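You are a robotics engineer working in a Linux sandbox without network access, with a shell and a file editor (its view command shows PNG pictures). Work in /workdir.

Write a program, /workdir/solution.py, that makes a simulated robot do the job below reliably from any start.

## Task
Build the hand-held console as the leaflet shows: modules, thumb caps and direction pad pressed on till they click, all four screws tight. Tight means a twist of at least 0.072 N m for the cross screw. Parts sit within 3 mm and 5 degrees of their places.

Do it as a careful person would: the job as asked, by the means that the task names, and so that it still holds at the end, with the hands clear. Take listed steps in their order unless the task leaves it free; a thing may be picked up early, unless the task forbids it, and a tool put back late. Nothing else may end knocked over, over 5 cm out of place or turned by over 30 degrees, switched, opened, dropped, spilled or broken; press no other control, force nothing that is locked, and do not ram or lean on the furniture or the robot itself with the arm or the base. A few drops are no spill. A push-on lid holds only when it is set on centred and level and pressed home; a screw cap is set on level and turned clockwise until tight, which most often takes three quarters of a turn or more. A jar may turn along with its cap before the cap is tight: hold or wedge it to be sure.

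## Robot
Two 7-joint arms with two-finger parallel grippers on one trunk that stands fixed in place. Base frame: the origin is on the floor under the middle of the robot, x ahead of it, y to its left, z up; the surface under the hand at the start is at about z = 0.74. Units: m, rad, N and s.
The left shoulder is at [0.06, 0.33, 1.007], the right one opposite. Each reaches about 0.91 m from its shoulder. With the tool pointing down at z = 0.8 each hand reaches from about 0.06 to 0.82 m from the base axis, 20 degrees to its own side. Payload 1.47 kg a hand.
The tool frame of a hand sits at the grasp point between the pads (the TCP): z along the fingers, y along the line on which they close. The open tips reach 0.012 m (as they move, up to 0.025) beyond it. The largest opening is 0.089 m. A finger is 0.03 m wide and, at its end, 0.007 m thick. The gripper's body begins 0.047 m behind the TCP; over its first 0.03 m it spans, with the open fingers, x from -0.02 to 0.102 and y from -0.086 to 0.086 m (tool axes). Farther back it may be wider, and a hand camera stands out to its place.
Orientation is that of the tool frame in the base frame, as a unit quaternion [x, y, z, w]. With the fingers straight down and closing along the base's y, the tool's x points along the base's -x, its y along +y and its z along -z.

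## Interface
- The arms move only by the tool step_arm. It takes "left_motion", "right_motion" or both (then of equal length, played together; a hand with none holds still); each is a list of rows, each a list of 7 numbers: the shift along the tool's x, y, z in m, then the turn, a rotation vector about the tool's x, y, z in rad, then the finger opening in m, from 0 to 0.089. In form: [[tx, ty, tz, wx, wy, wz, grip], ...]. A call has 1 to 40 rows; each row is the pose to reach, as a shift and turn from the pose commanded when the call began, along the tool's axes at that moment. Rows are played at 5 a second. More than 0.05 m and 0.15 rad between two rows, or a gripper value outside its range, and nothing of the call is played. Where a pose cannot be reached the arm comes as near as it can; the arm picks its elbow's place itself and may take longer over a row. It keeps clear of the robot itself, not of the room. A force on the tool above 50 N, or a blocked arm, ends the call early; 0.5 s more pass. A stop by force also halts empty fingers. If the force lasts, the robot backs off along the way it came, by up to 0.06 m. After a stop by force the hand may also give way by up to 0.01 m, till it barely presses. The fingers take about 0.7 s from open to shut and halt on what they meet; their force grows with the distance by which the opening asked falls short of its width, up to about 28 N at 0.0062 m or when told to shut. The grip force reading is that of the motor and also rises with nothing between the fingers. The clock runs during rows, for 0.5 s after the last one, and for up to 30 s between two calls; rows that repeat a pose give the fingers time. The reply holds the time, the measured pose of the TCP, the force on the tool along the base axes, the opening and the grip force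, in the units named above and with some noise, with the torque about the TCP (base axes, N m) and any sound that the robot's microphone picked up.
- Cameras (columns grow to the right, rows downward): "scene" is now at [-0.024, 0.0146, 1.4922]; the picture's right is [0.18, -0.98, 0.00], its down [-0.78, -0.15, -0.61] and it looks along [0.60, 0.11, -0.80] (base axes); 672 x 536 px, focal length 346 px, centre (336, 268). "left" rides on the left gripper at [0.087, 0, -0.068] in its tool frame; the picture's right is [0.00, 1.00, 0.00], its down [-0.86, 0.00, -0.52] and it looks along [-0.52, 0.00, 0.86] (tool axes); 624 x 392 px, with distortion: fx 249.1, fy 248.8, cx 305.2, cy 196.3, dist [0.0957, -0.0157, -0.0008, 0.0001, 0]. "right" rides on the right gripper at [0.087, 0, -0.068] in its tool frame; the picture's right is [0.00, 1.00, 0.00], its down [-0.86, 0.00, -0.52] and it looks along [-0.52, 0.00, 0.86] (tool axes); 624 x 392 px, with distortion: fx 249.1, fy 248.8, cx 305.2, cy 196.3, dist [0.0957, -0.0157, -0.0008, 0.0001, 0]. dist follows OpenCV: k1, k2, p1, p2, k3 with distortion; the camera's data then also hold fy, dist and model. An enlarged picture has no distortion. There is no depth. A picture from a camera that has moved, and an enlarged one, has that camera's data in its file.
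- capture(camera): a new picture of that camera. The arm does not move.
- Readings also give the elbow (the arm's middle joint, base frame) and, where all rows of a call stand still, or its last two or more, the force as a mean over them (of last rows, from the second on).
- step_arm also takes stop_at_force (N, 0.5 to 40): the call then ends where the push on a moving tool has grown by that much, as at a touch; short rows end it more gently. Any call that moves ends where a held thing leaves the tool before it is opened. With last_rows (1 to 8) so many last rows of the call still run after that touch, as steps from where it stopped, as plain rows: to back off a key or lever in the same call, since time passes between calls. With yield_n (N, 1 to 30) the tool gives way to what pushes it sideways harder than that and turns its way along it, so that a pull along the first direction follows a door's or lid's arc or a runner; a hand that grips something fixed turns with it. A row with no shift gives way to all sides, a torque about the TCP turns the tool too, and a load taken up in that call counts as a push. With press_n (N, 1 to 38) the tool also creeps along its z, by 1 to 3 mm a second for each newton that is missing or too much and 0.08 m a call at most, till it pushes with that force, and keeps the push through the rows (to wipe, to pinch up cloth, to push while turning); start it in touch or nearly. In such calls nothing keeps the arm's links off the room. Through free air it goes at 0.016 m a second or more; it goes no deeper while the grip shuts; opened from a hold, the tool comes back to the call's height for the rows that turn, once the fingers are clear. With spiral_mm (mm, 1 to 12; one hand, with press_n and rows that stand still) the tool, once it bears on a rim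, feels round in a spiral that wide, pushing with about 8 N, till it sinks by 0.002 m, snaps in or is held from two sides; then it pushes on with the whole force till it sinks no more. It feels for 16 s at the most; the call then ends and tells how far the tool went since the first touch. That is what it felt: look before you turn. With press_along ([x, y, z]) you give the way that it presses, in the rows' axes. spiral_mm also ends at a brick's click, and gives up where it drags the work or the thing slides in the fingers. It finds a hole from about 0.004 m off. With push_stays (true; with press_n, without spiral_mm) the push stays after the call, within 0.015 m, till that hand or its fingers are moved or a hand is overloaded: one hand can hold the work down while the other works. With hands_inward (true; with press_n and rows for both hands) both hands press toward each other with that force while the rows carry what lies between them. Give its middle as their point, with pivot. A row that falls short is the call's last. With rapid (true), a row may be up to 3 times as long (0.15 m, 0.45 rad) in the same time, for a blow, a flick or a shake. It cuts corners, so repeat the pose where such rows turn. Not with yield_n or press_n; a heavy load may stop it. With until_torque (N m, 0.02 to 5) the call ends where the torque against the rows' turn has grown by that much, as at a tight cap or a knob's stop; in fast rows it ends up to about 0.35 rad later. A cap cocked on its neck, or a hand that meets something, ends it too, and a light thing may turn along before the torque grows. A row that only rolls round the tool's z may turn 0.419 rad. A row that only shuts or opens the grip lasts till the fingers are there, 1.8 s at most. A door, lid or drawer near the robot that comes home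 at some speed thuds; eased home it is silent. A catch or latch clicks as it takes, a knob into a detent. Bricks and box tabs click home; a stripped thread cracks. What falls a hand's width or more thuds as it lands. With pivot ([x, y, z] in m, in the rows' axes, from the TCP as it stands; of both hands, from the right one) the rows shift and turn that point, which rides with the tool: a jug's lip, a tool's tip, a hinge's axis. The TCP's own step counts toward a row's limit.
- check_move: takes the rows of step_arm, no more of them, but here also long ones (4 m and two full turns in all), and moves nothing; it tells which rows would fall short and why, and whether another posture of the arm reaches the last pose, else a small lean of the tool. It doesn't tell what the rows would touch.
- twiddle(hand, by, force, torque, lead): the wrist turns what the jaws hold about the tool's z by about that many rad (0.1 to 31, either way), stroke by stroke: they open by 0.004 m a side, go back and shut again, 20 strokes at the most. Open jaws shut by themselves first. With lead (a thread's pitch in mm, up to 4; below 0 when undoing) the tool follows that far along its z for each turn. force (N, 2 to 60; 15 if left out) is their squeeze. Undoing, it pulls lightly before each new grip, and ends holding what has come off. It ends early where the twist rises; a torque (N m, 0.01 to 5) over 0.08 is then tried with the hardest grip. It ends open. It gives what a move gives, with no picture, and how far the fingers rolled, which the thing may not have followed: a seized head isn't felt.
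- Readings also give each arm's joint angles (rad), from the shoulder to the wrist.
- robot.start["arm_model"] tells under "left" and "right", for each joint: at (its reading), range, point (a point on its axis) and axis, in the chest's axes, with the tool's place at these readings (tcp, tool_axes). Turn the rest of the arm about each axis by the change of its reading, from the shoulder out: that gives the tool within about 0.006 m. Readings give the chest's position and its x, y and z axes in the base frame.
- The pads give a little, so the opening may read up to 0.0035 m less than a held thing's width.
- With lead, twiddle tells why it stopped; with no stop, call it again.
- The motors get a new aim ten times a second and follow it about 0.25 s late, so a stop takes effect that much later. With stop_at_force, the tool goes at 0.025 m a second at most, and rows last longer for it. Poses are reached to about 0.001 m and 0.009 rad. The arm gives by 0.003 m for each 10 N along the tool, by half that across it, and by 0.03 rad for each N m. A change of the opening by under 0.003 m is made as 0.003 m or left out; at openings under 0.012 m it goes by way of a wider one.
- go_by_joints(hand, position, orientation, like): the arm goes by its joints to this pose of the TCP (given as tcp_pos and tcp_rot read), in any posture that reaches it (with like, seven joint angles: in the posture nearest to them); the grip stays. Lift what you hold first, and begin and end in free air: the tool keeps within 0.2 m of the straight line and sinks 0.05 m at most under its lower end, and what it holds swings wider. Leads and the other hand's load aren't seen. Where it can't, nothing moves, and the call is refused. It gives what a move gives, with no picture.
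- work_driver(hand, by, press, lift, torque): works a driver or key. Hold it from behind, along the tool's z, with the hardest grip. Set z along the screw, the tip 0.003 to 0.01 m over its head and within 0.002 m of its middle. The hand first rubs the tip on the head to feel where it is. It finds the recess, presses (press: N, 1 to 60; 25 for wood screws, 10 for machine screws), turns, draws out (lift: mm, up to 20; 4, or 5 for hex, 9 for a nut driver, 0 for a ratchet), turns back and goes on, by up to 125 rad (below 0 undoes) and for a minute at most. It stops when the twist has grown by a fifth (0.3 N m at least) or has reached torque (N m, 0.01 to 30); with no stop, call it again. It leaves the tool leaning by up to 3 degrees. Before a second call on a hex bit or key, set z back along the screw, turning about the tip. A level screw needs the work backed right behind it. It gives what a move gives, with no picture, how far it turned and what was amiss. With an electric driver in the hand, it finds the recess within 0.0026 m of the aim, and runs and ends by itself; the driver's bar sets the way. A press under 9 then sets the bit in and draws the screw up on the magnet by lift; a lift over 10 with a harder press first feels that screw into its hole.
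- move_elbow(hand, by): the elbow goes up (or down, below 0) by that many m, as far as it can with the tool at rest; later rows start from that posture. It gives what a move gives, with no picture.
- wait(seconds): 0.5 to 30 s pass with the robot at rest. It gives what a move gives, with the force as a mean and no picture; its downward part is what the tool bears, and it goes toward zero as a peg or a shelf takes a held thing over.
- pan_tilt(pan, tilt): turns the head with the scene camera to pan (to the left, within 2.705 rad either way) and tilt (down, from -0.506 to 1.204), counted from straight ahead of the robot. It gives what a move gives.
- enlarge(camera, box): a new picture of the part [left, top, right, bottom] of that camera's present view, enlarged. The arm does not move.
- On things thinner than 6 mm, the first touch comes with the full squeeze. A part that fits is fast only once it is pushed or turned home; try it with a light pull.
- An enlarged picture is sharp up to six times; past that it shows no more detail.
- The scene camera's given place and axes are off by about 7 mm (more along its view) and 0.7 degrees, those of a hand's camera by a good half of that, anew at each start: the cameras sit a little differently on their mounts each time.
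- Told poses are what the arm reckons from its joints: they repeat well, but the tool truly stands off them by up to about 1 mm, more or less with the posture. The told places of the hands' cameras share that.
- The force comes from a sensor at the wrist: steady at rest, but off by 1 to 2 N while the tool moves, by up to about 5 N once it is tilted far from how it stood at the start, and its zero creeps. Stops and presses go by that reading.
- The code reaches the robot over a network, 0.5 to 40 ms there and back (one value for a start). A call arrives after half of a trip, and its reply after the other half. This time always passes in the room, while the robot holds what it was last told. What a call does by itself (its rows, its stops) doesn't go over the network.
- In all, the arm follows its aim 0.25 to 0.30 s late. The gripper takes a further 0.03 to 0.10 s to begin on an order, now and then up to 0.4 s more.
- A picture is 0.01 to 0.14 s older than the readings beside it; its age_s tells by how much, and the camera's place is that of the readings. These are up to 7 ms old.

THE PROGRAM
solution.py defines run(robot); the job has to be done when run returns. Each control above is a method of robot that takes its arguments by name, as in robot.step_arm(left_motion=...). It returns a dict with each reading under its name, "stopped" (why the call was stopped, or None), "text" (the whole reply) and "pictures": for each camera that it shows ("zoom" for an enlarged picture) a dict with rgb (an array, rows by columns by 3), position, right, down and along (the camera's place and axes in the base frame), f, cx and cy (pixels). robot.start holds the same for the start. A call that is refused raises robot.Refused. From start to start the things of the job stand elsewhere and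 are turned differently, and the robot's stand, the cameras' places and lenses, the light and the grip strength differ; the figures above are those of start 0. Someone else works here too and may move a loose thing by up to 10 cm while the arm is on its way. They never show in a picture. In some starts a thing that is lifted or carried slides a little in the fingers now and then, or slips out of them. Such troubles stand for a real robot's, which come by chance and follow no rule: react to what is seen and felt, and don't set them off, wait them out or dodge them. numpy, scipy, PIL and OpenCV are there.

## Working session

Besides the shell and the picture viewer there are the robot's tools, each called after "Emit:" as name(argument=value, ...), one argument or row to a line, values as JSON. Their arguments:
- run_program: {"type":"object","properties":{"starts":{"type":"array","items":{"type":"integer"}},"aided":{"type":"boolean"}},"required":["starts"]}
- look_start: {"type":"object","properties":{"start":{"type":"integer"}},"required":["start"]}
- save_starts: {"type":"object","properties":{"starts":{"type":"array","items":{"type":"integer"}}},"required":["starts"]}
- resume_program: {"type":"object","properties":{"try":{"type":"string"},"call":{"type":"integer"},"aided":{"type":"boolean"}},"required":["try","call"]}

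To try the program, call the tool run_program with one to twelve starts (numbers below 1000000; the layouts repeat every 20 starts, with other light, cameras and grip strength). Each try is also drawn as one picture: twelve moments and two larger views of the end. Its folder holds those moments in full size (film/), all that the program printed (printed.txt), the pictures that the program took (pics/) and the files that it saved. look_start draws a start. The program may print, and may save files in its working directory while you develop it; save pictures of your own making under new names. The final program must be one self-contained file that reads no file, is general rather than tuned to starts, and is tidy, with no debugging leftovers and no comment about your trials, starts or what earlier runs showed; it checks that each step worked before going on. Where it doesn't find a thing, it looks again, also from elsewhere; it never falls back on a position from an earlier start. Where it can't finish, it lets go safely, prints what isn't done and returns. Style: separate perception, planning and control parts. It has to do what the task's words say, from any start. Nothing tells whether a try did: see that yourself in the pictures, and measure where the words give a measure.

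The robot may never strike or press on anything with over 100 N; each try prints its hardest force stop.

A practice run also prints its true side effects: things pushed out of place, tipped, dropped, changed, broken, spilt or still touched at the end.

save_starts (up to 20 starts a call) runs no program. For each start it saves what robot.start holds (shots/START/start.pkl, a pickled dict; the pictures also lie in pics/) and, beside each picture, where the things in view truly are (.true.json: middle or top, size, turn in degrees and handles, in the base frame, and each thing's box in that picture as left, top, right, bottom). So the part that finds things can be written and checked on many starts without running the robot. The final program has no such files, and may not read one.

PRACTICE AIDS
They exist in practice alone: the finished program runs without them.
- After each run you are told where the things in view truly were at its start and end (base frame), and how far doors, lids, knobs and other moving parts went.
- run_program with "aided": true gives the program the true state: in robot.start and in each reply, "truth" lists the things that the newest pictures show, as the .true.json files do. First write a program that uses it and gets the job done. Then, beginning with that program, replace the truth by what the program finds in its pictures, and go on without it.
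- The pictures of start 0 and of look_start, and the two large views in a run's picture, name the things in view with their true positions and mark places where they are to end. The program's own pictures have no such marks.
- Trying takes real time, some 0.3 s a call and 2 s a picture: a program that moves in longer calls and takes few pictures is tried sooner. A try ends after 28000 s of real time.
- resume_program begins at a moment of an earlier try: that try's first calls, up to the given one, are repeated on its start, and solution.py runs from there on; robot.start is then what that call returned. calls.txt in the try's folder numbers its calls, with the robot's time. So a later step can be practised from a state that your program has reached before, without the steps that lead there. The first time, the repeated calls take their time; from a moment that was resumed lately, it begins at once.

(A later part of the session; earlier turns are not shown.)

View /workdir/pics/m.png

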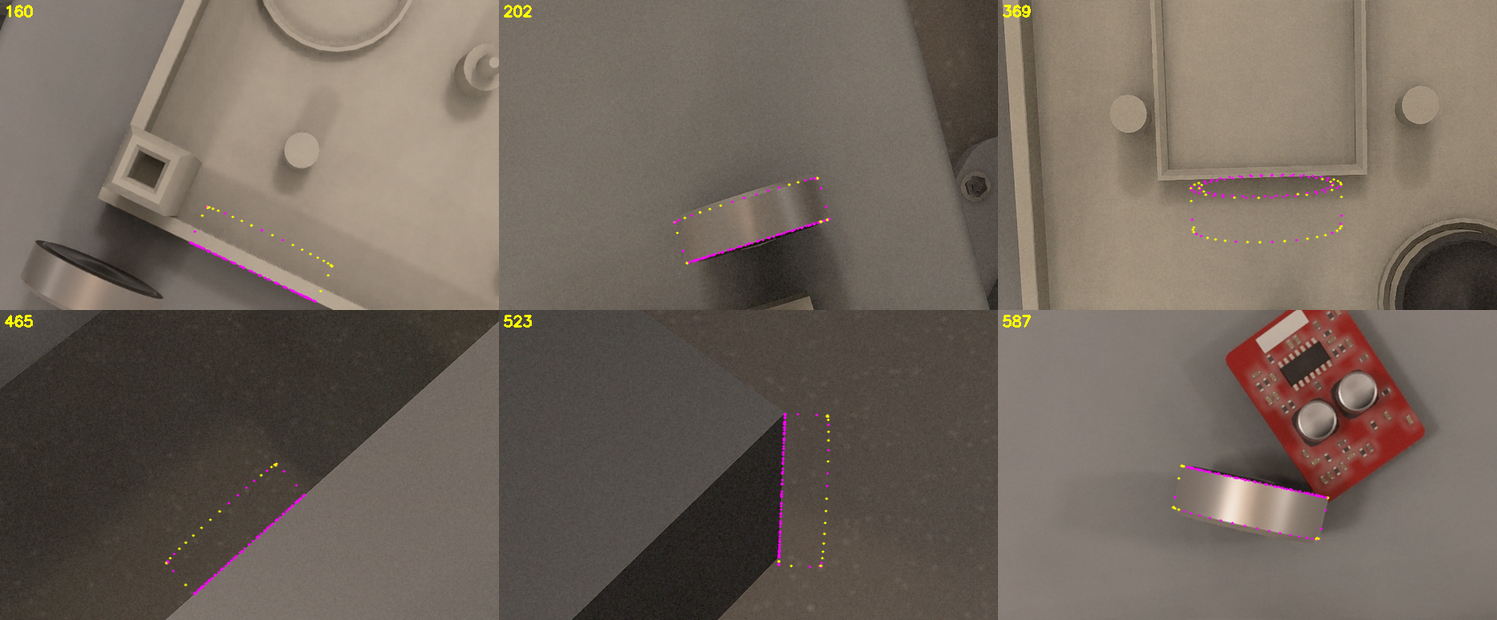

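```bash
cd /workdir && ./ln 062 275 289 | cut -c1-200; ./ln 062 368 389 | cut -c1-220;  ./ln 062 508 540 | grep -v "^ #"
```

```text
> look_over_bench [233s]
 #377 t460 go_b l [0.3 -0.97 -0. 3.1 0.46 0.83 -0.96] p [274.1 201.8 878.7] F [-0.1 -0.2 -0.2] M [30. -20. 30.] w88.8 g0 
 #378 t461 go_b l [-0.47 -1.21 -0.02 3.02 0.27 1.29 -0.83] p [249.9 360.2 919.5] F [0. -0.3 0.6] M [80. 0. 10.] w88.8 g0 
 #379 t463 go_b l [-1.2 -0.34 0.01 2.28 0.01 1.19 0.01] p [200.6 678.9 1000.7] F [-0.2 -0.2 0.] M [50. -50. 0.] w88.8 g0 
> glance [236s]
 #380 t464 pan_ r [-1.19 -0.33 -0.01 2.27 0. 1.2 0.01] {'pan': 0.1, 'tilt': 0.88} p [199.5 -680.9 1001.6] F [0. -0.2 0.1] M [30. 10. -10.] w88.8 g0 
 head [7.94 0.66 2.07 -3.64 12.9 -5.55] 3
> relay speaker way 2.18 right w28 gcost 1.31 odd tilt 34 rest 16 to (472.0 36.0 740.0 yaw -90.0) [254s]
> pick speaker way 2.18 right w28 gcost 1.31 odd tilt 34 rest 16 to (472.0 36.0 740.0 yaw -90.0) [254s]
 #390 t480 go_b r [-0.7 -0.9 -0.04 2.93 0.45 1.23 -1.22] p [271.1 -391.1 913.6] F [0.1 -0.4 0.3] M [30. 50. 20.] w88.8 g0 
 #391 t481 go_b r [-0.09 -0.74 -0.02 3.05 0.83 0.89 -1.66] p [307. -246.1 869.5] F [0.3 -0.2 -0.2] M [30. 50. 30.] w88.8 g0 
 #392 t483 go_b r [0.49 -0.15 0.02 2.75 1.21 0.56 -2.12] p [343.7 -99.9 824.4] F [0.2 -0.3 0.4] M [0. 40. 10.] w88.8 g0 
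 #393 t484 step r 2x[0 39.96] p [343.6 -100.1 824.5] F [0.3 -0.6 0.1] M [60. 50. 20.] w40.0 g0 
 settle_fit speaker [394] (342.5 -32.0 756.6 yaw -62.2 tilt 84.5) q0.18 s15 moved [-0.33 -1.67 1.27 -3.95 53.37 -0.09]
setback: the speaker is no longer where it was
setback: the speaker is no longer where it was
> take_stock [360s]
> clear_hands [360s]
 #493 t592 step l 2x[0 28.4] p [163.9 488.5 841.9] F [0.4 -0.9 0.6] M [170. 10. -20.] w28.4 g0 
 #494 t594 step l 4x[0. 0. -12. 0. 0. 0. 28.4] p [160.9 499.2 848.] F [0.3 -1. 0.7] M [180. -10. 10.] w28.4 g0 
> find_console [361s]
 #495 t596 go_b l [0.21 -0.71 0.01 2.9 0.28 1.2 1.87] p [235.4 235.3 876.4] F [-0.5 0. 0.6] M [30. -110. 50.] w28.4 g0 
 #496 t599 go_b l [0.9 -0.23 0.06 2.62 0.04 0.37 -0.04] p [308.8 -28.2 903.2] F [0.1 -0.3 0.5] M [70. 20. 20.] w28.4 g0 
 #497 t601 step l 2x[0 89.] p [308.7 -28. 903.3] F [0. -0.4 0.5] M [90. -10. 20.] w88.8 g0 
 track back shell [498, 499] (337.0 -73.0 740.3 yaw -90.1 tilt 0.1) q0.93 s458 moved [0.1 -2.45 1.88 -1.48 0.86 -4.31]
> install speaker [365s]
> recheck_seat speaker [365s]
> bring speaker [365s]
> fetch speaker [365s]
> find speaker [365s]
> inspect_fallen speaker (166.4 424.0 753.9 yaw -5.3 tilt 111.3) [365s]
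> look_round speaker [365s]
 #500 t602 go_b l [0.81 -0.61 0.01 2.88 0.12 0.71 -0.14] p [256.7 101.2 884.] F [0.1 -0.2 0.6] M [60. 0. 10.] w88.8 g0 
 #501 t604 go_b l [0.24 -1.05 -0.01 3.1 0.31 1.21 -0.76] p [203.4 231.1 864.2] F [-0.5 -0.3 0.6] M [70. -110. 40.] w88.8 g0 
 REFUSED go_by_joints it found no way there; nothing moved
 #503 t608 step l 5x[-134.7 -46.62 -6.49 -152.21 310.38 7.77 89.] sf10 p [170.2 312.9 851.] F [-0.1 -0.5 0.7] M [130. -40. 30.] w88.8 g0 left hand out of reach, approache
setback: the arm finds no way there
> to_seat way 0.22 left w28 gcost 0.00 to (305.7 -130.6 742.9 yaw -0.1 tilt 0.1)
> pick speaker way 0.22 left w28 gcost 0.00 to (305.7 -130.6 742.9 yaw -0.1 tilt 0.1) [513s]
 track speaker [654] (471.5 35.4 740.1 yaw -30.0 tilt 0.1) q0.99 s63 moved [-1.25 -1.75 1.02 0.05 1.53 0.]
 settle_fit speaker [654, 658] (471.5 35.4 740.1 yaw -30.0 tilt 0.3) q0.52 s66 moved [-0.02 0. 0.03 0.12 3.23 -0.]
 settle_fit speaker [658] (471.7 35.7 740.2 yaw -30.0 tilt 0.3) q0.05 s3 moved [0.01 0.28 0.05 -0.3 0.29 -0.]
setback: the speaker is no longer where it was
> take_stock [522s]
> clear_hands [522s]
> find_console [523s]
 track back shell [664, 665] (337.0 -73.2 740.2 yaw -90.1 tilt 0.1) q0.94 s462 moved [0.11 0.2 0.29 -0.86 0.99 0.02]
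> install speaker [525s]
> recheck_seat speaker [525s]
> bring speaker [525s]
> fetch speaker [525s]
> find speaker [525s]
> inspect speaker (473.5 36.3 739.1 yaw -30.0) [525s]
 recognise speaker [667, 668] (446.2 43.5 740.4 yaw -0.0) q0.12 s11 rating 0.04 moved 
> look_over_bench [527s]
```

```bash
cd /workdir && wc -l src/*.py && cat src/d_survey.py
```

```text
   100 src/a_geometry.py
   313 src/b_models.py
   314 src/c_vision.py
   399 src/d_survey.py
   595 src/e_planning.py
   350 src/f_control.py
   810 src/g_job.py
  2881 total

# ======================================================================== perception: finding things

BENCH_LOW, BENCH_HIGH = (0.18, -0.56), (0.98, 0.74)
STEEL_CLARITY = 0.7
LEVEL, TILTED, ASKEW = 0.01, 0.06, 0.25
STEEL_BACKED = (SPEAKER, BATTERY, SCREW)
BANDS = {BATTERY: -26 * MM, LYING_DRIVER: 12 * MM}


def tinted(colours, tint):
    """Which colours, given as shares of the bench's colour, go with a part's tint."""
    red, green, blue = np.moveaxis(colours, -1, 0)
    brightest, dimmest = colours.max(axis=-1), colours.min(axis=-1)
    grey = brightest < 1.22 * dimmest
    return {
        "pale": grey & (blue < 0.985 * green) & (green > 0.8),
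        "green": (green > 1.18 * red) & (green > 1.08 * blue),
        "teal": (green > 1.18 * red) & (blue > 1.18 * red) & (green > 0.9 * blue),
        "blue": (blue > 1.2 * red) & (blue > 1.12 * green),
        "red": (red > 1.3 * green) & (green < 1.16 * blue),
        "orange": (red > 1.2 * green) & (green > 1.08 * blue),
        "yellow": (red > 1.25 * blue) & (green > 1.2 * blue) & (red < 1.25 * green),
        "dark": (brightest < 1.3 * dimmest) & (green < 0.86),
        "metal": grey,
    }[tint]


def tint_share(shape, pose, views, bench_colours):
    """The share of the part's top, or of its coloured band, that shows the colour expected of it."""
    steps = np.linspace(-0.42, 0.42, 9)
    spots = np.array([(x, y, 0) for x in steps for y in steps]) * shape.size
    if shape in BANDS:
        spots[:, 0] = BANDS[shape] + 0.005 * spots[:, 0] / shape.size[0]
    x, y, hx, hy, _, top, is_round = shape.solids.T
    away = np.abs(spots[:, None, :2] - np.c_[x, y])
    over = np.where(is_round > 0, np.linalg.norm(away, axis=2) < 0.9 * hx, (away < np.c_[hx, hy]).all(axis=2))
    spots[:, 2] = (over * top).max(axis=1)
    shares, tint = [], "metal" if shape in STEEL_BACKED and pose[2, 2] < 0.2 else shape.tint
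    for view, bench in zip(views, bench_colours):
        pixels = view.project(apply(pose, spots[over.any(axis=1)]))[0]
        pixels = pixels[view.inside(pixels) & ~view.masked(pixels)]
        if len(pixels):
            shares.append(tinted(view.sample(pixels[:, None])[:, 0] / bench, tint))
    return float(np.concatenate(shares).mean()) if shares else 0.0


def enclosed(mask):
    """The mask with its holes filled."""
    outlines, _ = cv2.findContours(mask.astype(np.uint8), cv2.RETR_EXTERNAL, cv2.CHAIN_APPROX_SIMPLE)
    return cv2.drawContours(np.zeros(mask.shape, np.uint8), outlines, -1, 1, cv2.FILLED) > 0


def bench_colour(view):
    """The commonest colour among the plain, nearly grey parts of a picture."""
    pixels = view.image[::6, ::6].reshape(-1, 3)
    grey = pixels[(pixels.max(axis=1) < 1.25 * pixels.min(axis=1)) & (pixels[:, 1] > 0.75 * np.median(pixels[:, 1]))]
    return np.median(grey if len(grey) else pixels, axis=0)


def rate(shape, result, views):
    """How much a fit looks like the part, from 0 to 1."""
    colour = tint_share(shape, result.pose, views, [bench_colour(view) for view in views])
    return result.quality * float(np.clip(0.3 + colour / 0.5, 0, 1))


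def yaws_for(shape, step):
    if shape.period == 0:
        return np.zeros(1)
    return np.linspace(0, shape.period, int(np.ceil(shape.period * shape.radius / (1.5 * step))), endpoint=False)


def leaning_of(shape):
    """How far from level the part may have been laid out."""
    return ASKEW if shape is BOARD else LEVEL


def near_level(shape, pose):
    return tilt_of(pose) < (0.4 if shape is BOARD else TILTED)


def recognise(shape, views, low, high, bases, step):
    """Fits of the part with its middle between two corners, each with its rating, the best first."""
    if shape is LYING_SCREW:
        rated = [entry for base in bases for entry in recognise_screw(views, low, high, base)]
    else:
        tilts = [np.eye(4)] + [shift(z=-0.004) @ turn_x(side * 0.28) for side in (-1, 1) if shape is BOARD]
        places = [entry for base in bases for entry in search(shape, views, low, high, base, step, yaws_for(shape, step))]
        fits = [settle_fit(shape, place @ tilt, views, 2 * step, leaning_of(shape))
                for _, place in sorted(places, key=lambda entry: -entry[0])[:12] for tilt in tilts]
        rated = [(rate(shape, result, views), result) for result in fits]
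    return sorted(rated, key=lambda entry: -entry[0])


def spots(plan, allowed, count):
    """Places of a screw's size that are full of detail and plain all round, each with a mark, the best first."""
    detail = np.linalg.norm(plan.image - cv2.GaussianBlur(plan.image, (0, 0), 0.5 * MM / plan.step + 1.1), axis=2)
    busy = np.clip((detail - 3 * np.median(detail[plan.valid])) / 6, 0, 1)
    inner, smooth = (cv2.GaussianBlur(busy, (0, 0), spread * MM / plan.step) for spread in (2.5, 1.5))
    radius = 10 * MM / plan.step + 1.7
    ring = [np.roll(smooth, np.round(radius * np.array([np.sin(a), np.cos(a)])).astype(int), (0, 1))
            for a in np.arange(20) * np.pi / 10]
    in_sight = cv2.distanceTransform(np.pad(plan.valid, 1).astype(np.uint8), cv2.DIST_L2, 3)[1:-1, 1:-1] > radius + 1
    mark = (inner - 0.6 * np.sort(ring, axis=0)[-2] - np.mean(ring, axis=0)) * allowed * in_sight
    peaks = (mark == cv2.dilate(mark, np.ones((int(0.012 / plan.step),) * 2, np.uint8))) & (mark > 0.1)
    return [(float(mark[peaks][k]), plan.points[peaks][k]) for k in np.argsort(-mark[peaks])[:count]]


def recognise_screw(views, low, high, base):
    """Rated fits of a screw. Steel has the bench's colour, so it is first picked out as a small busy spot."""
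    plan = Plan(views, low - 0.014, high + 0.014, base + 4 * MM, 0.3 * MM)
    rated = []
    for mark, point in spots(plan, True, 2) if plan.valid.any() else []:
        starts = search(LYING_SCREW, views, point[:2] - 4.5 * MM, point[:2] + 4.5 * MM, base, 0.2 * MM,
                        np.arange(48) * np.pi / 24, 4)
        fits = [settle_fit(LYING_SCREW, start, views, 0.5 * MM) for _, start in starts]
        rated += [(rate(LYING_SCREW, result, views) * min(1.0, mark / 0.35) ** 2, result) for result in fits]
    return rated


def alike(shape, a, b):
    """Whether two poses of a part are much the same."""
    turn = a[:3, 2] @ b[:3, 2] if shape.period == 0 else (np.trace(a[:3, :3].T @ b[:3, :3]) - 1) / 2
    return turn > 0.94 and np.linalg.norm(apply(a, shape.middle) - apply(b, shape.middle)) < 0.35 * shape.radius


def look_alikes(shape, pose):
    """The turns about its own z at which the part's outline is nearly the same."""
    count = 1 if shape.period < 6 else 4 if shape is PROCESSOR else 2
    return [pose @ turn_z(2 * np.pi * k / count) for k in range(count)]


def recognise_tumbled(shape, looks, low, high, layers, admits, blockers):
    """Rated fits, the best first, of a part that may lie any way up in a pose that the scene `admits`.

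    Its lowest point is in one of the layers, each a floor and a height over it.
    """
    def ranked(starts):
        fits = [settle_fit(shape, start, views, 0.75 * step, ASKEW, blockers) for start in starts]
        return [(rate(shape, result, views), result) for result in fits if admits(shape, result.pose, 2 * MM)]

    def best_first(rated):
        return sorted(rated, key=lambda entry: -entry[0] * np.sqrt(entry[1].support))
    views, small = sum(looks, []), shape.radius < 0.04
    step = shape.radius / (14 if small else 30)
    rated = []
    for floor, height in layers:
        places = Plan(views, low, high, floor + height / 3, step)
        if shape not in STEEL_BACKED and shape not in BANDS:
            tint = tinted(places.image / np.median([bench_colour(view) for view in views], axis=0), shape.tint)
            places.valid &= cv2.blur(tint.astype(np.float32), (int(shape.radius / step),) * 2) > 0.15
        starts = []
        for pose in search_tumbled(shape, looks, places, floor, height, np.pi if small else 0.55) if places.valid.any() else []:
            if len(starts) < 24 and not any(alike(shape, pose, start) for start in starts) and admits(shape, pose, 3 * step):
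                starts.append(pose)
        rated += ranked(starts)
    sides = [np.eye(4)] + [shift(*shape.middle) @ turn_x(np.pi) @ shift(*-shape.middle)] * small
    twins = [twin for _, result in best_first(rated)[:3] for side in sides for twin in look_alikes(shape, result.pose @ side)]
    return best_first(rated + ranked(twins))


def settle_fit(shape, pose, views, doubt, leaning=LEVEL, blockers=()):
    """Fits a part that lies about `doubt` from the given pose."""
    rise = 0.006 if leaning > 0.05 else 0.0012
    swing = 1e-4 if shape.period == 0 else 2 * doubt / shape.radius
    spread = [2 * doubt, 2 * doubt, rise, leaning, leaning, swing]
    pixel = min(np.linalg.norm(view.eye - pose[:3, 3]) / view.focal for view in views)
    last = max(0.4 * MM, 1.5 * pixel)
    reaches = np.geomspace(max(doubt, last) * (2 if leaning > 0.05 else 1), last, 6 if leaning > 0.05 else 4)
    if not isinstance(shape, Lying):
        return fit(shape, pose, views, spread, reaches, blockers)
    spread = [rise, 2 * doubt, 2 * doubt, min(swing, 0.2), leaning, 1e-4]
    result = max((fit(shape.body, pose @ shift(x * MM, y * MM) @ shape.own, views, spread, reaches, blockers)
                  for x, y in ((0, 0), (0.5, 0), (-0.5, 0), (0, 0.5), (0, -0.5))), key=lambda r: r.quality)
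    if leaning > 0.05 or tilt_of(pose) > TILTED:
        result.pose = result.pose @ inverse(shape.own)
    else:
        middle, axis = result.pose[:3, 3], result.pose[:3, 2]
        result.pose = flat(middle[0], middle[1], middle[2] - shape.own[2, 3], np.arctan2(axis[1], axis[0]))
    result.quality /= STEEL_CLARITY if shape is LYING_SCREW else 1
    return result


def track(shape, pose, views, doubt, blockers=(), rises=(0.0,)):
    """Fits a level part whose place is known to within `doubt` and whose turn is about known."""
    step = max(0.4 * MM, doubt / 12)
    swing = 0 if shape.period == 0 else min(0.3, doubt / shape.radius)
    yaws = yaw_of(pose) + np.linspace(-swing, swing, 2 * int(swing * shape.radius / (2 * step)) + 1)
    found = [entry for rise in rises
             for entry in search(shape, views, pose[:2, 3] - doubt, pose[:2, 3] + doubt, pose[2, 3] + rise, step, yaws, 2)]
    starts = [pose] + [start for _, start in sorted(found, key=lambda entry: -entry[0])[:3]]
    fits = [settle_fit(shape, start, views, 2 * step, blockers=blockers) for start in starts]
    return max(fits, key=lambda result: result.quality)


def best_turn(shape, pose, views, wide, doubt):
    """The best fit among the turns at which the part looks nearly the same, with its rating.

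    Colours are judged in the `wide` views, which also show the bench.
    """
    fits = [settle_fit(shape, turned, views, doubt, leaning_of(shape)) for turned in look_alikes(shape, pose)]
    return max(((rate(shape, result, wide), result) for result in fits), key=lambda entry: entry[0])


def held_fit(shape, hold, tool, views):
    """Fits a part that is held about as `hold` says; it may have slid or swung between the pads.

    A screw is too small to show how far off it is, so it is taken to lie as deep in the fingers as before.
    """
    def best_of(held, moves, depth, lean, reach):
        spread = [0.002, 0.002, depth, lean, lean, 1e-4 if shape.period == 0 else 0.05]
        reaches = [r * MM for r in (4, 2.5, 1.5, 0.8, 0.5, 0.3) if r <= reach]
        return max((fit(shape, tool @ move @ held, views, spread, reaches) for move in moves), key=lambda r: r.quality)
    shape, own = shape.body, shape.own
    large = shape in (BACK, BOARD, SCREEN, FRONT)
    enough, gain, depth, reach = (0.85, 0.02, 3 * MM, 4) if large else (0.72, 0.08, 1.5 * MM, 2.5)
    pads = shift(z=0.02)
    nudges = [shift(x * MM, y * MM) for x, y in ((0, 0), (1.2, 0), (-1.2, 0), (0, 0.8), (0, -0.8))]
    swings = [turn_y(pitch) for pitch in (0, 0.1, -0.1)]
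    swings += [turn(angle) for turn in (turn_x, turn_y) for angle in (0.045, -0.045) if large]
    slides = [shift(x * MM, 0, z * MM) @ pads @ swing @ inverse(pads)
              for x in (0, 3, -3, 6, -6) for z in (0, 3) for swing in swings]
    held = hold @ own
    best = best_of(held, nudges, 0.4 * MM, 0.03, 2.5)
    while best.quality < enough:
        result = best_of(held, slides, depth, 0.06, reach)
        if result.quality < best.quality + gain:
            break
        best, held = result, inverse(tool) @ result.pose
    if shape is SCREW:
        sight = unit(best.pose[:3, 3] - views[0].eye)
        best.pose[:3, 3] -= sight * (tool[:3, 2] @ (best.pose - tool @ hold @ own)[:3, 3]) / (tool[:3, 2] @ sight)
    best.pose = best.pose @ inverse(own)
    return best


def seated_fit(shape, seat, views, blockers, slack):
    """Fits a part that ought to be in its seat, or up to `slack` over it; a screw may stand a little askew there."""
    leaning, swing = 0.08 if shape is SCREW else 0.03, 1e-4 if shape.period == 0 else 0.05
    starts = ([shift(z=z) for z in np.arange(0, slack, 1.5 * MM)]
              + [shift(x * MM, y * MM) for x, y in ((1.5, 0), (-1.5, 0), (0, 1.5), (0, -1.5))])
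    return max((fit(shape, seat @ start, views, [0.003, 0.003, 0.001, leaning, leaning, swing],
                    np.array([2, 1.2, 0.7, 0.4]) * MM, blockers) for start in starts), key=lambda result: result.quality)


def tip_contrast(pose, views):
    """How much darker the screwdriver's black tip looks than the steel behind it, from -1 to 1."""
    contrasts = []
    for view in views:
        facing = spun(pose, view.eye - pose[:3, 3])
        pixels = view.project(apply(facing, np.array([[(2.8 * np.cos(a), 2.8 * np.sin(a), z) for a in (-0.7, 0, 0.7)]
                                                      for z in (-93, -90.5, -85, -81)]) * MM))[0]
        if view.inside(pixels).all():
            black, steel = view.sample(pixels).max(axis=2).reshape(2, -1).mean(axis=1)
            contrasts.append((steel - black) / (steel + black))
    return float(np.mean(contrasts)) if contrasts else 0.0


def blade_fit(pose, views, doubt, swinging):
    """Fits the screwdriver by its blade, seen from behind. It is either shifted, or swung about its handle."""
    pivot = shift(z=0.07)
    play = doubt + 1.5 * MM
    spread = [play, play, 0.3 * MM] + [play / 0.17 if swinging else 0.002] * 2 + [1e-4]
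    starts = [pose @ (pivot @ turn_y(-x / 0.17) @ turn_x(y / 0.17) @ inverse(pivot) if swinging else shift(x, y))
              for x in np.arange(-doubt, doubt + 1e-6, 1.5 * MM) for y in (0, -2.5 * MM, 2.5 * MM)]
    fits = [fit(BLADE, start, views, spread, np.array([1.5, 1, 0.6, 0.4]) * MM) for start in starts]
    tip = shift(z=DRIVER_TIP)
    return max(fits, key=lambda result: result.quality + 2 * tip_contrast(result.pose, views)
               - 20 * np.linalg.norm((result.pose @ tip - pose @ tip)[:3, 3]))


def bounds(shape, pose, margin):
    """The corners of a box round the part."""
    signs = np.array(list(itertools.product((-0.5, 0.5), (-0.5, 0.5), (0, 1))))
    return apply(pose, signs * (shape.size + [2 * margin, 2 * margin, 0]))


def square_round(pose, reach):
    return pose[:3, 3] + reach * np.array([(1, 1, 0), (1, -1, 0), (-1, 1, 0), (-1, -1, 0)])


class Clutter:
    """What lies round a part, from close pictures: sharp edges and colours that are not its own."""

    def __init__(self, views, shape, pose, height):
        reach = shape.radius + 0.03
        self.plan = plan = Plan(views, pose[:2, 3] - reach, pose[:2, 3] + reach, height + 0.004, 0.5 * MM)
        detail = np.linalg.norm(plan.image - cv2.GaussianBlur(plan.image, (0, 0), 1.5), axis=2)
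        colours = plan.image / np.median([bench_colour(view) for view in views], axis=0)
        seen = cv2.erode(plan.valid.astype(np.uint8), disc(9)) > 0
        busy = (detail > max(5.0, 4.5 * np.median(detail[seen]))) | (colours.max(axis=2) > 1.3 * colours.min(axis=2))
        busy &= seen & ~plan.covered_by(shape, pose, 2.5 * MM)
        self.busy = cv2.morphologyEx(busy.astype(np.uint8), cv2.MORPH_CLOSE, disc(9))

    def share(self, points):
        return float(self.busy[self.plan.cells(points)].mean())


class Found:
    """A loose part where it was seen, with what lies round it."""

    def __init__(self, shape, pose, clutter=None):
        self.shape, self.pose, self.clutter = shape, pose, clutter


class Survey:
    """The bench from above: where it is bare, where the leaflet stands and where parts may lie."""

    def __init__(self, views, height, low=BENCH_LOW, high=BENCH_HIGH, step=1.2 * MM):
        self.views, self.height = views, height
        self.plan = plan = Plan(views, low, high, height + 0.004, step)
        xx, yy, _ = plan.tensor()
        edge = np.sqrt(xx + yy)
        colours = plan.image / np.median([bench_colour(view) for view in views], axis=0)
        odd = (colours.max(axis=2) > 1.2 * colours.min(axis=2)) | (colours[..., 1] < 0.66)
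        busy = (edge > max(3.2, 5 * np.median(edge[plan.valid]))) | odd | ~plan.valid
        busy = cv2.morphologyEx(busy.astype(np.uint8), cv2.MORPH_CLOSE, disc(0.009 / step))
        _, labels, stats, _ = cv2.connectedComponentsWithStats(1 - busy, connectivity=4)
        self.bare = labels == 1 + np.argmax(stats[1:, cv2.CC_STAT_AREA]) if len(stats) > 1 else labels < 0
        self.colours = colours
        self.spare = self.room()

    def leaflet(self):
        found = search(LEAFLET, self.views, (0.68, -0.25), (0.96, 0.4), self.height, 2 * MM,
                       np.radians(np.arange(-4, 4.1, 0.5)), 1)
        return found[0][1] if found and found[0][0] > 0.25 else None

    def front_edge(self):
        middle = np.abs(self.plan.points[:, 0, 1]) < 0.2
        return float(self.plan.points[0, np.argmax(self.bare[middle].mean(axis=0) > 0.5), 0])

    def covered_by(self, shape, pose, margin):
        return self.plan.covered_by(shape, pose, margin)

    def apartness(self, shape, pose):
        """The share of bare bench in a band round the part."""
        band = self.covered_by(shape, pose, 11 * MM) & ~self.covered_by(shape, pose, 6 * MM)
        return float(self.bare[band].mean()) if band.any() else 0.0

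    def room(self, without=(), with_parts=(), margin=6 * MM):
        """For each cell the distance to the nearest thing, leaving some parts out and adding others."""
        bare = self.bare.copy()
        for shape, pose in without:
            bare |= self.covered_by(shape, pose, margin)
        for shape, pose in with_parts:
            bare &= ~self.covered_by(shape, pose, 0)
        return cv2.distanceTransform(bare.astype(np.uint8), cv2.DIST_L2, 5) * self.plan.step

    def newcomers(self, shape, room):
        """Places where something of about the part's size lies on what was bare bench, by an earlier map of the room."""
        fresh = (~self.bare & self.plan.valid & (room > 4 * MM)).astype(np.uint8)
        _, _, stats, middles = cv2.connectedComponentsWithStats(cv2.morphologyEx(fresh, cv2.MORPH_OPEN, disc(5)))
        misfit = np.abs(np.log(stats[1:, cv2.CC_STAT_AREA] * self.plan.step ** 2 / np.prod(shape.size[:2])))
        return [flat(*(self.plan.low + self.plan.step * middles[1 + k]), self.height, 0)
                for k in np.argsort(misfit) if misfit[k] < 1.8]

    def windows(self, shape, allowed):
        """Boxes in which the part's middle may lie."""
        step = self.plan.step
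        narrow = shape.size[:2].min()
        filled = cv2.erode((~self.bare & self.plan.valid).astype(np.uint8), disc(0.55 * narrow / step)) > 0
        tint = (tinted(self.colours, shape.tint) & ~self.bare).astype(np.float32)
        around = int(2 * shape.radius * (1 if shape in BANDS else 0.5) / step) | 1
        share = cv2.blur(tint, (around, around))
        likely = filled & allowed & (share > (0.02 if shape in BANDS else 0.12))
        if shape is SCREEN:
            likely &= ~enclosed(tinted(self.colours, FRONT.tint))
        if shape is LYING_DRIVER:
            likely = allowed & (cv2.morphologyEx(tint, cv2.MORPH_OPEN, disc(0.013 / step)) > 0)
        _, _, stats, _ = cv2.connectedComponentsWithStats(likely.astype(np.uint8))
        boxes = [(self.plan.low + step * (s[:2] - 5), self.plan.low + step * (s[:2] + s[2:4] + 5)) for s in stats[1:]]
        return [b for b in boxes if np.prod(b[1] - b[0]) < max(0.012, 12 * shape.size[0] * shape.size[1])]

    def specks(self, allowed):
        """Small grey spots full of edges, as a screw is, the likeliest first."""
        step = self.plan.step
        coloured = (self.colours.max(axis=2) > 1.25 * self.colours.min(axis=2)) & self.plan.valid
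        dark = cv2.blur(self.colours[..., 1], (7, 7)) < 0.74
        grey = cv2.dilate((coloured | dark).astype(np.uint8), disc(0.009 / step)) == 0
        return [(mark, flat(*point[:2], self.height, 0)) for mark, point in spots(self.plan, allowed & grey, 8)]

    def candidates(self, shape, allowed):
        """Poses at which the part seems to lie, each with its rating, the best first."""
        if shape is LYING_SCREW:
            return self.specks(allowed)
        step = float(np.clip(shape.radius / 45, 0.8 * MM, 2.5 * MM))
        rated = []
        for low, high in self.windows(shape, allowed):
            views = [view for view in self.views if view.inside(view.project(
                np.array([(x, y, self.height) for x in np.linspace(low[0], high[0], 3) + [-shape.radius, 0, shape.radius]
                          for y in np.linspace(low[1], high[1], 3) + [-shape.radius, 0, shape.radius]]))[0]).any()]
            if views:
                rated += recognise(shape, views, low, high, self.height + shape.rests, step)
        kept = []
        for rating, result in sorted(rated, key=lambda entry: -entry[0]):
            if rating > 0.25 and all(apart(result.pose, pose) > 0.4 * shape.size[:2].min() for _, pose in kept):
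                kept.append((rating * min(1.0, 0.55 + 0.6 * self.apartness(shape, result.pose)), result.pose))
        return sorted(kept, key=lambda entry: -entry[0])
```

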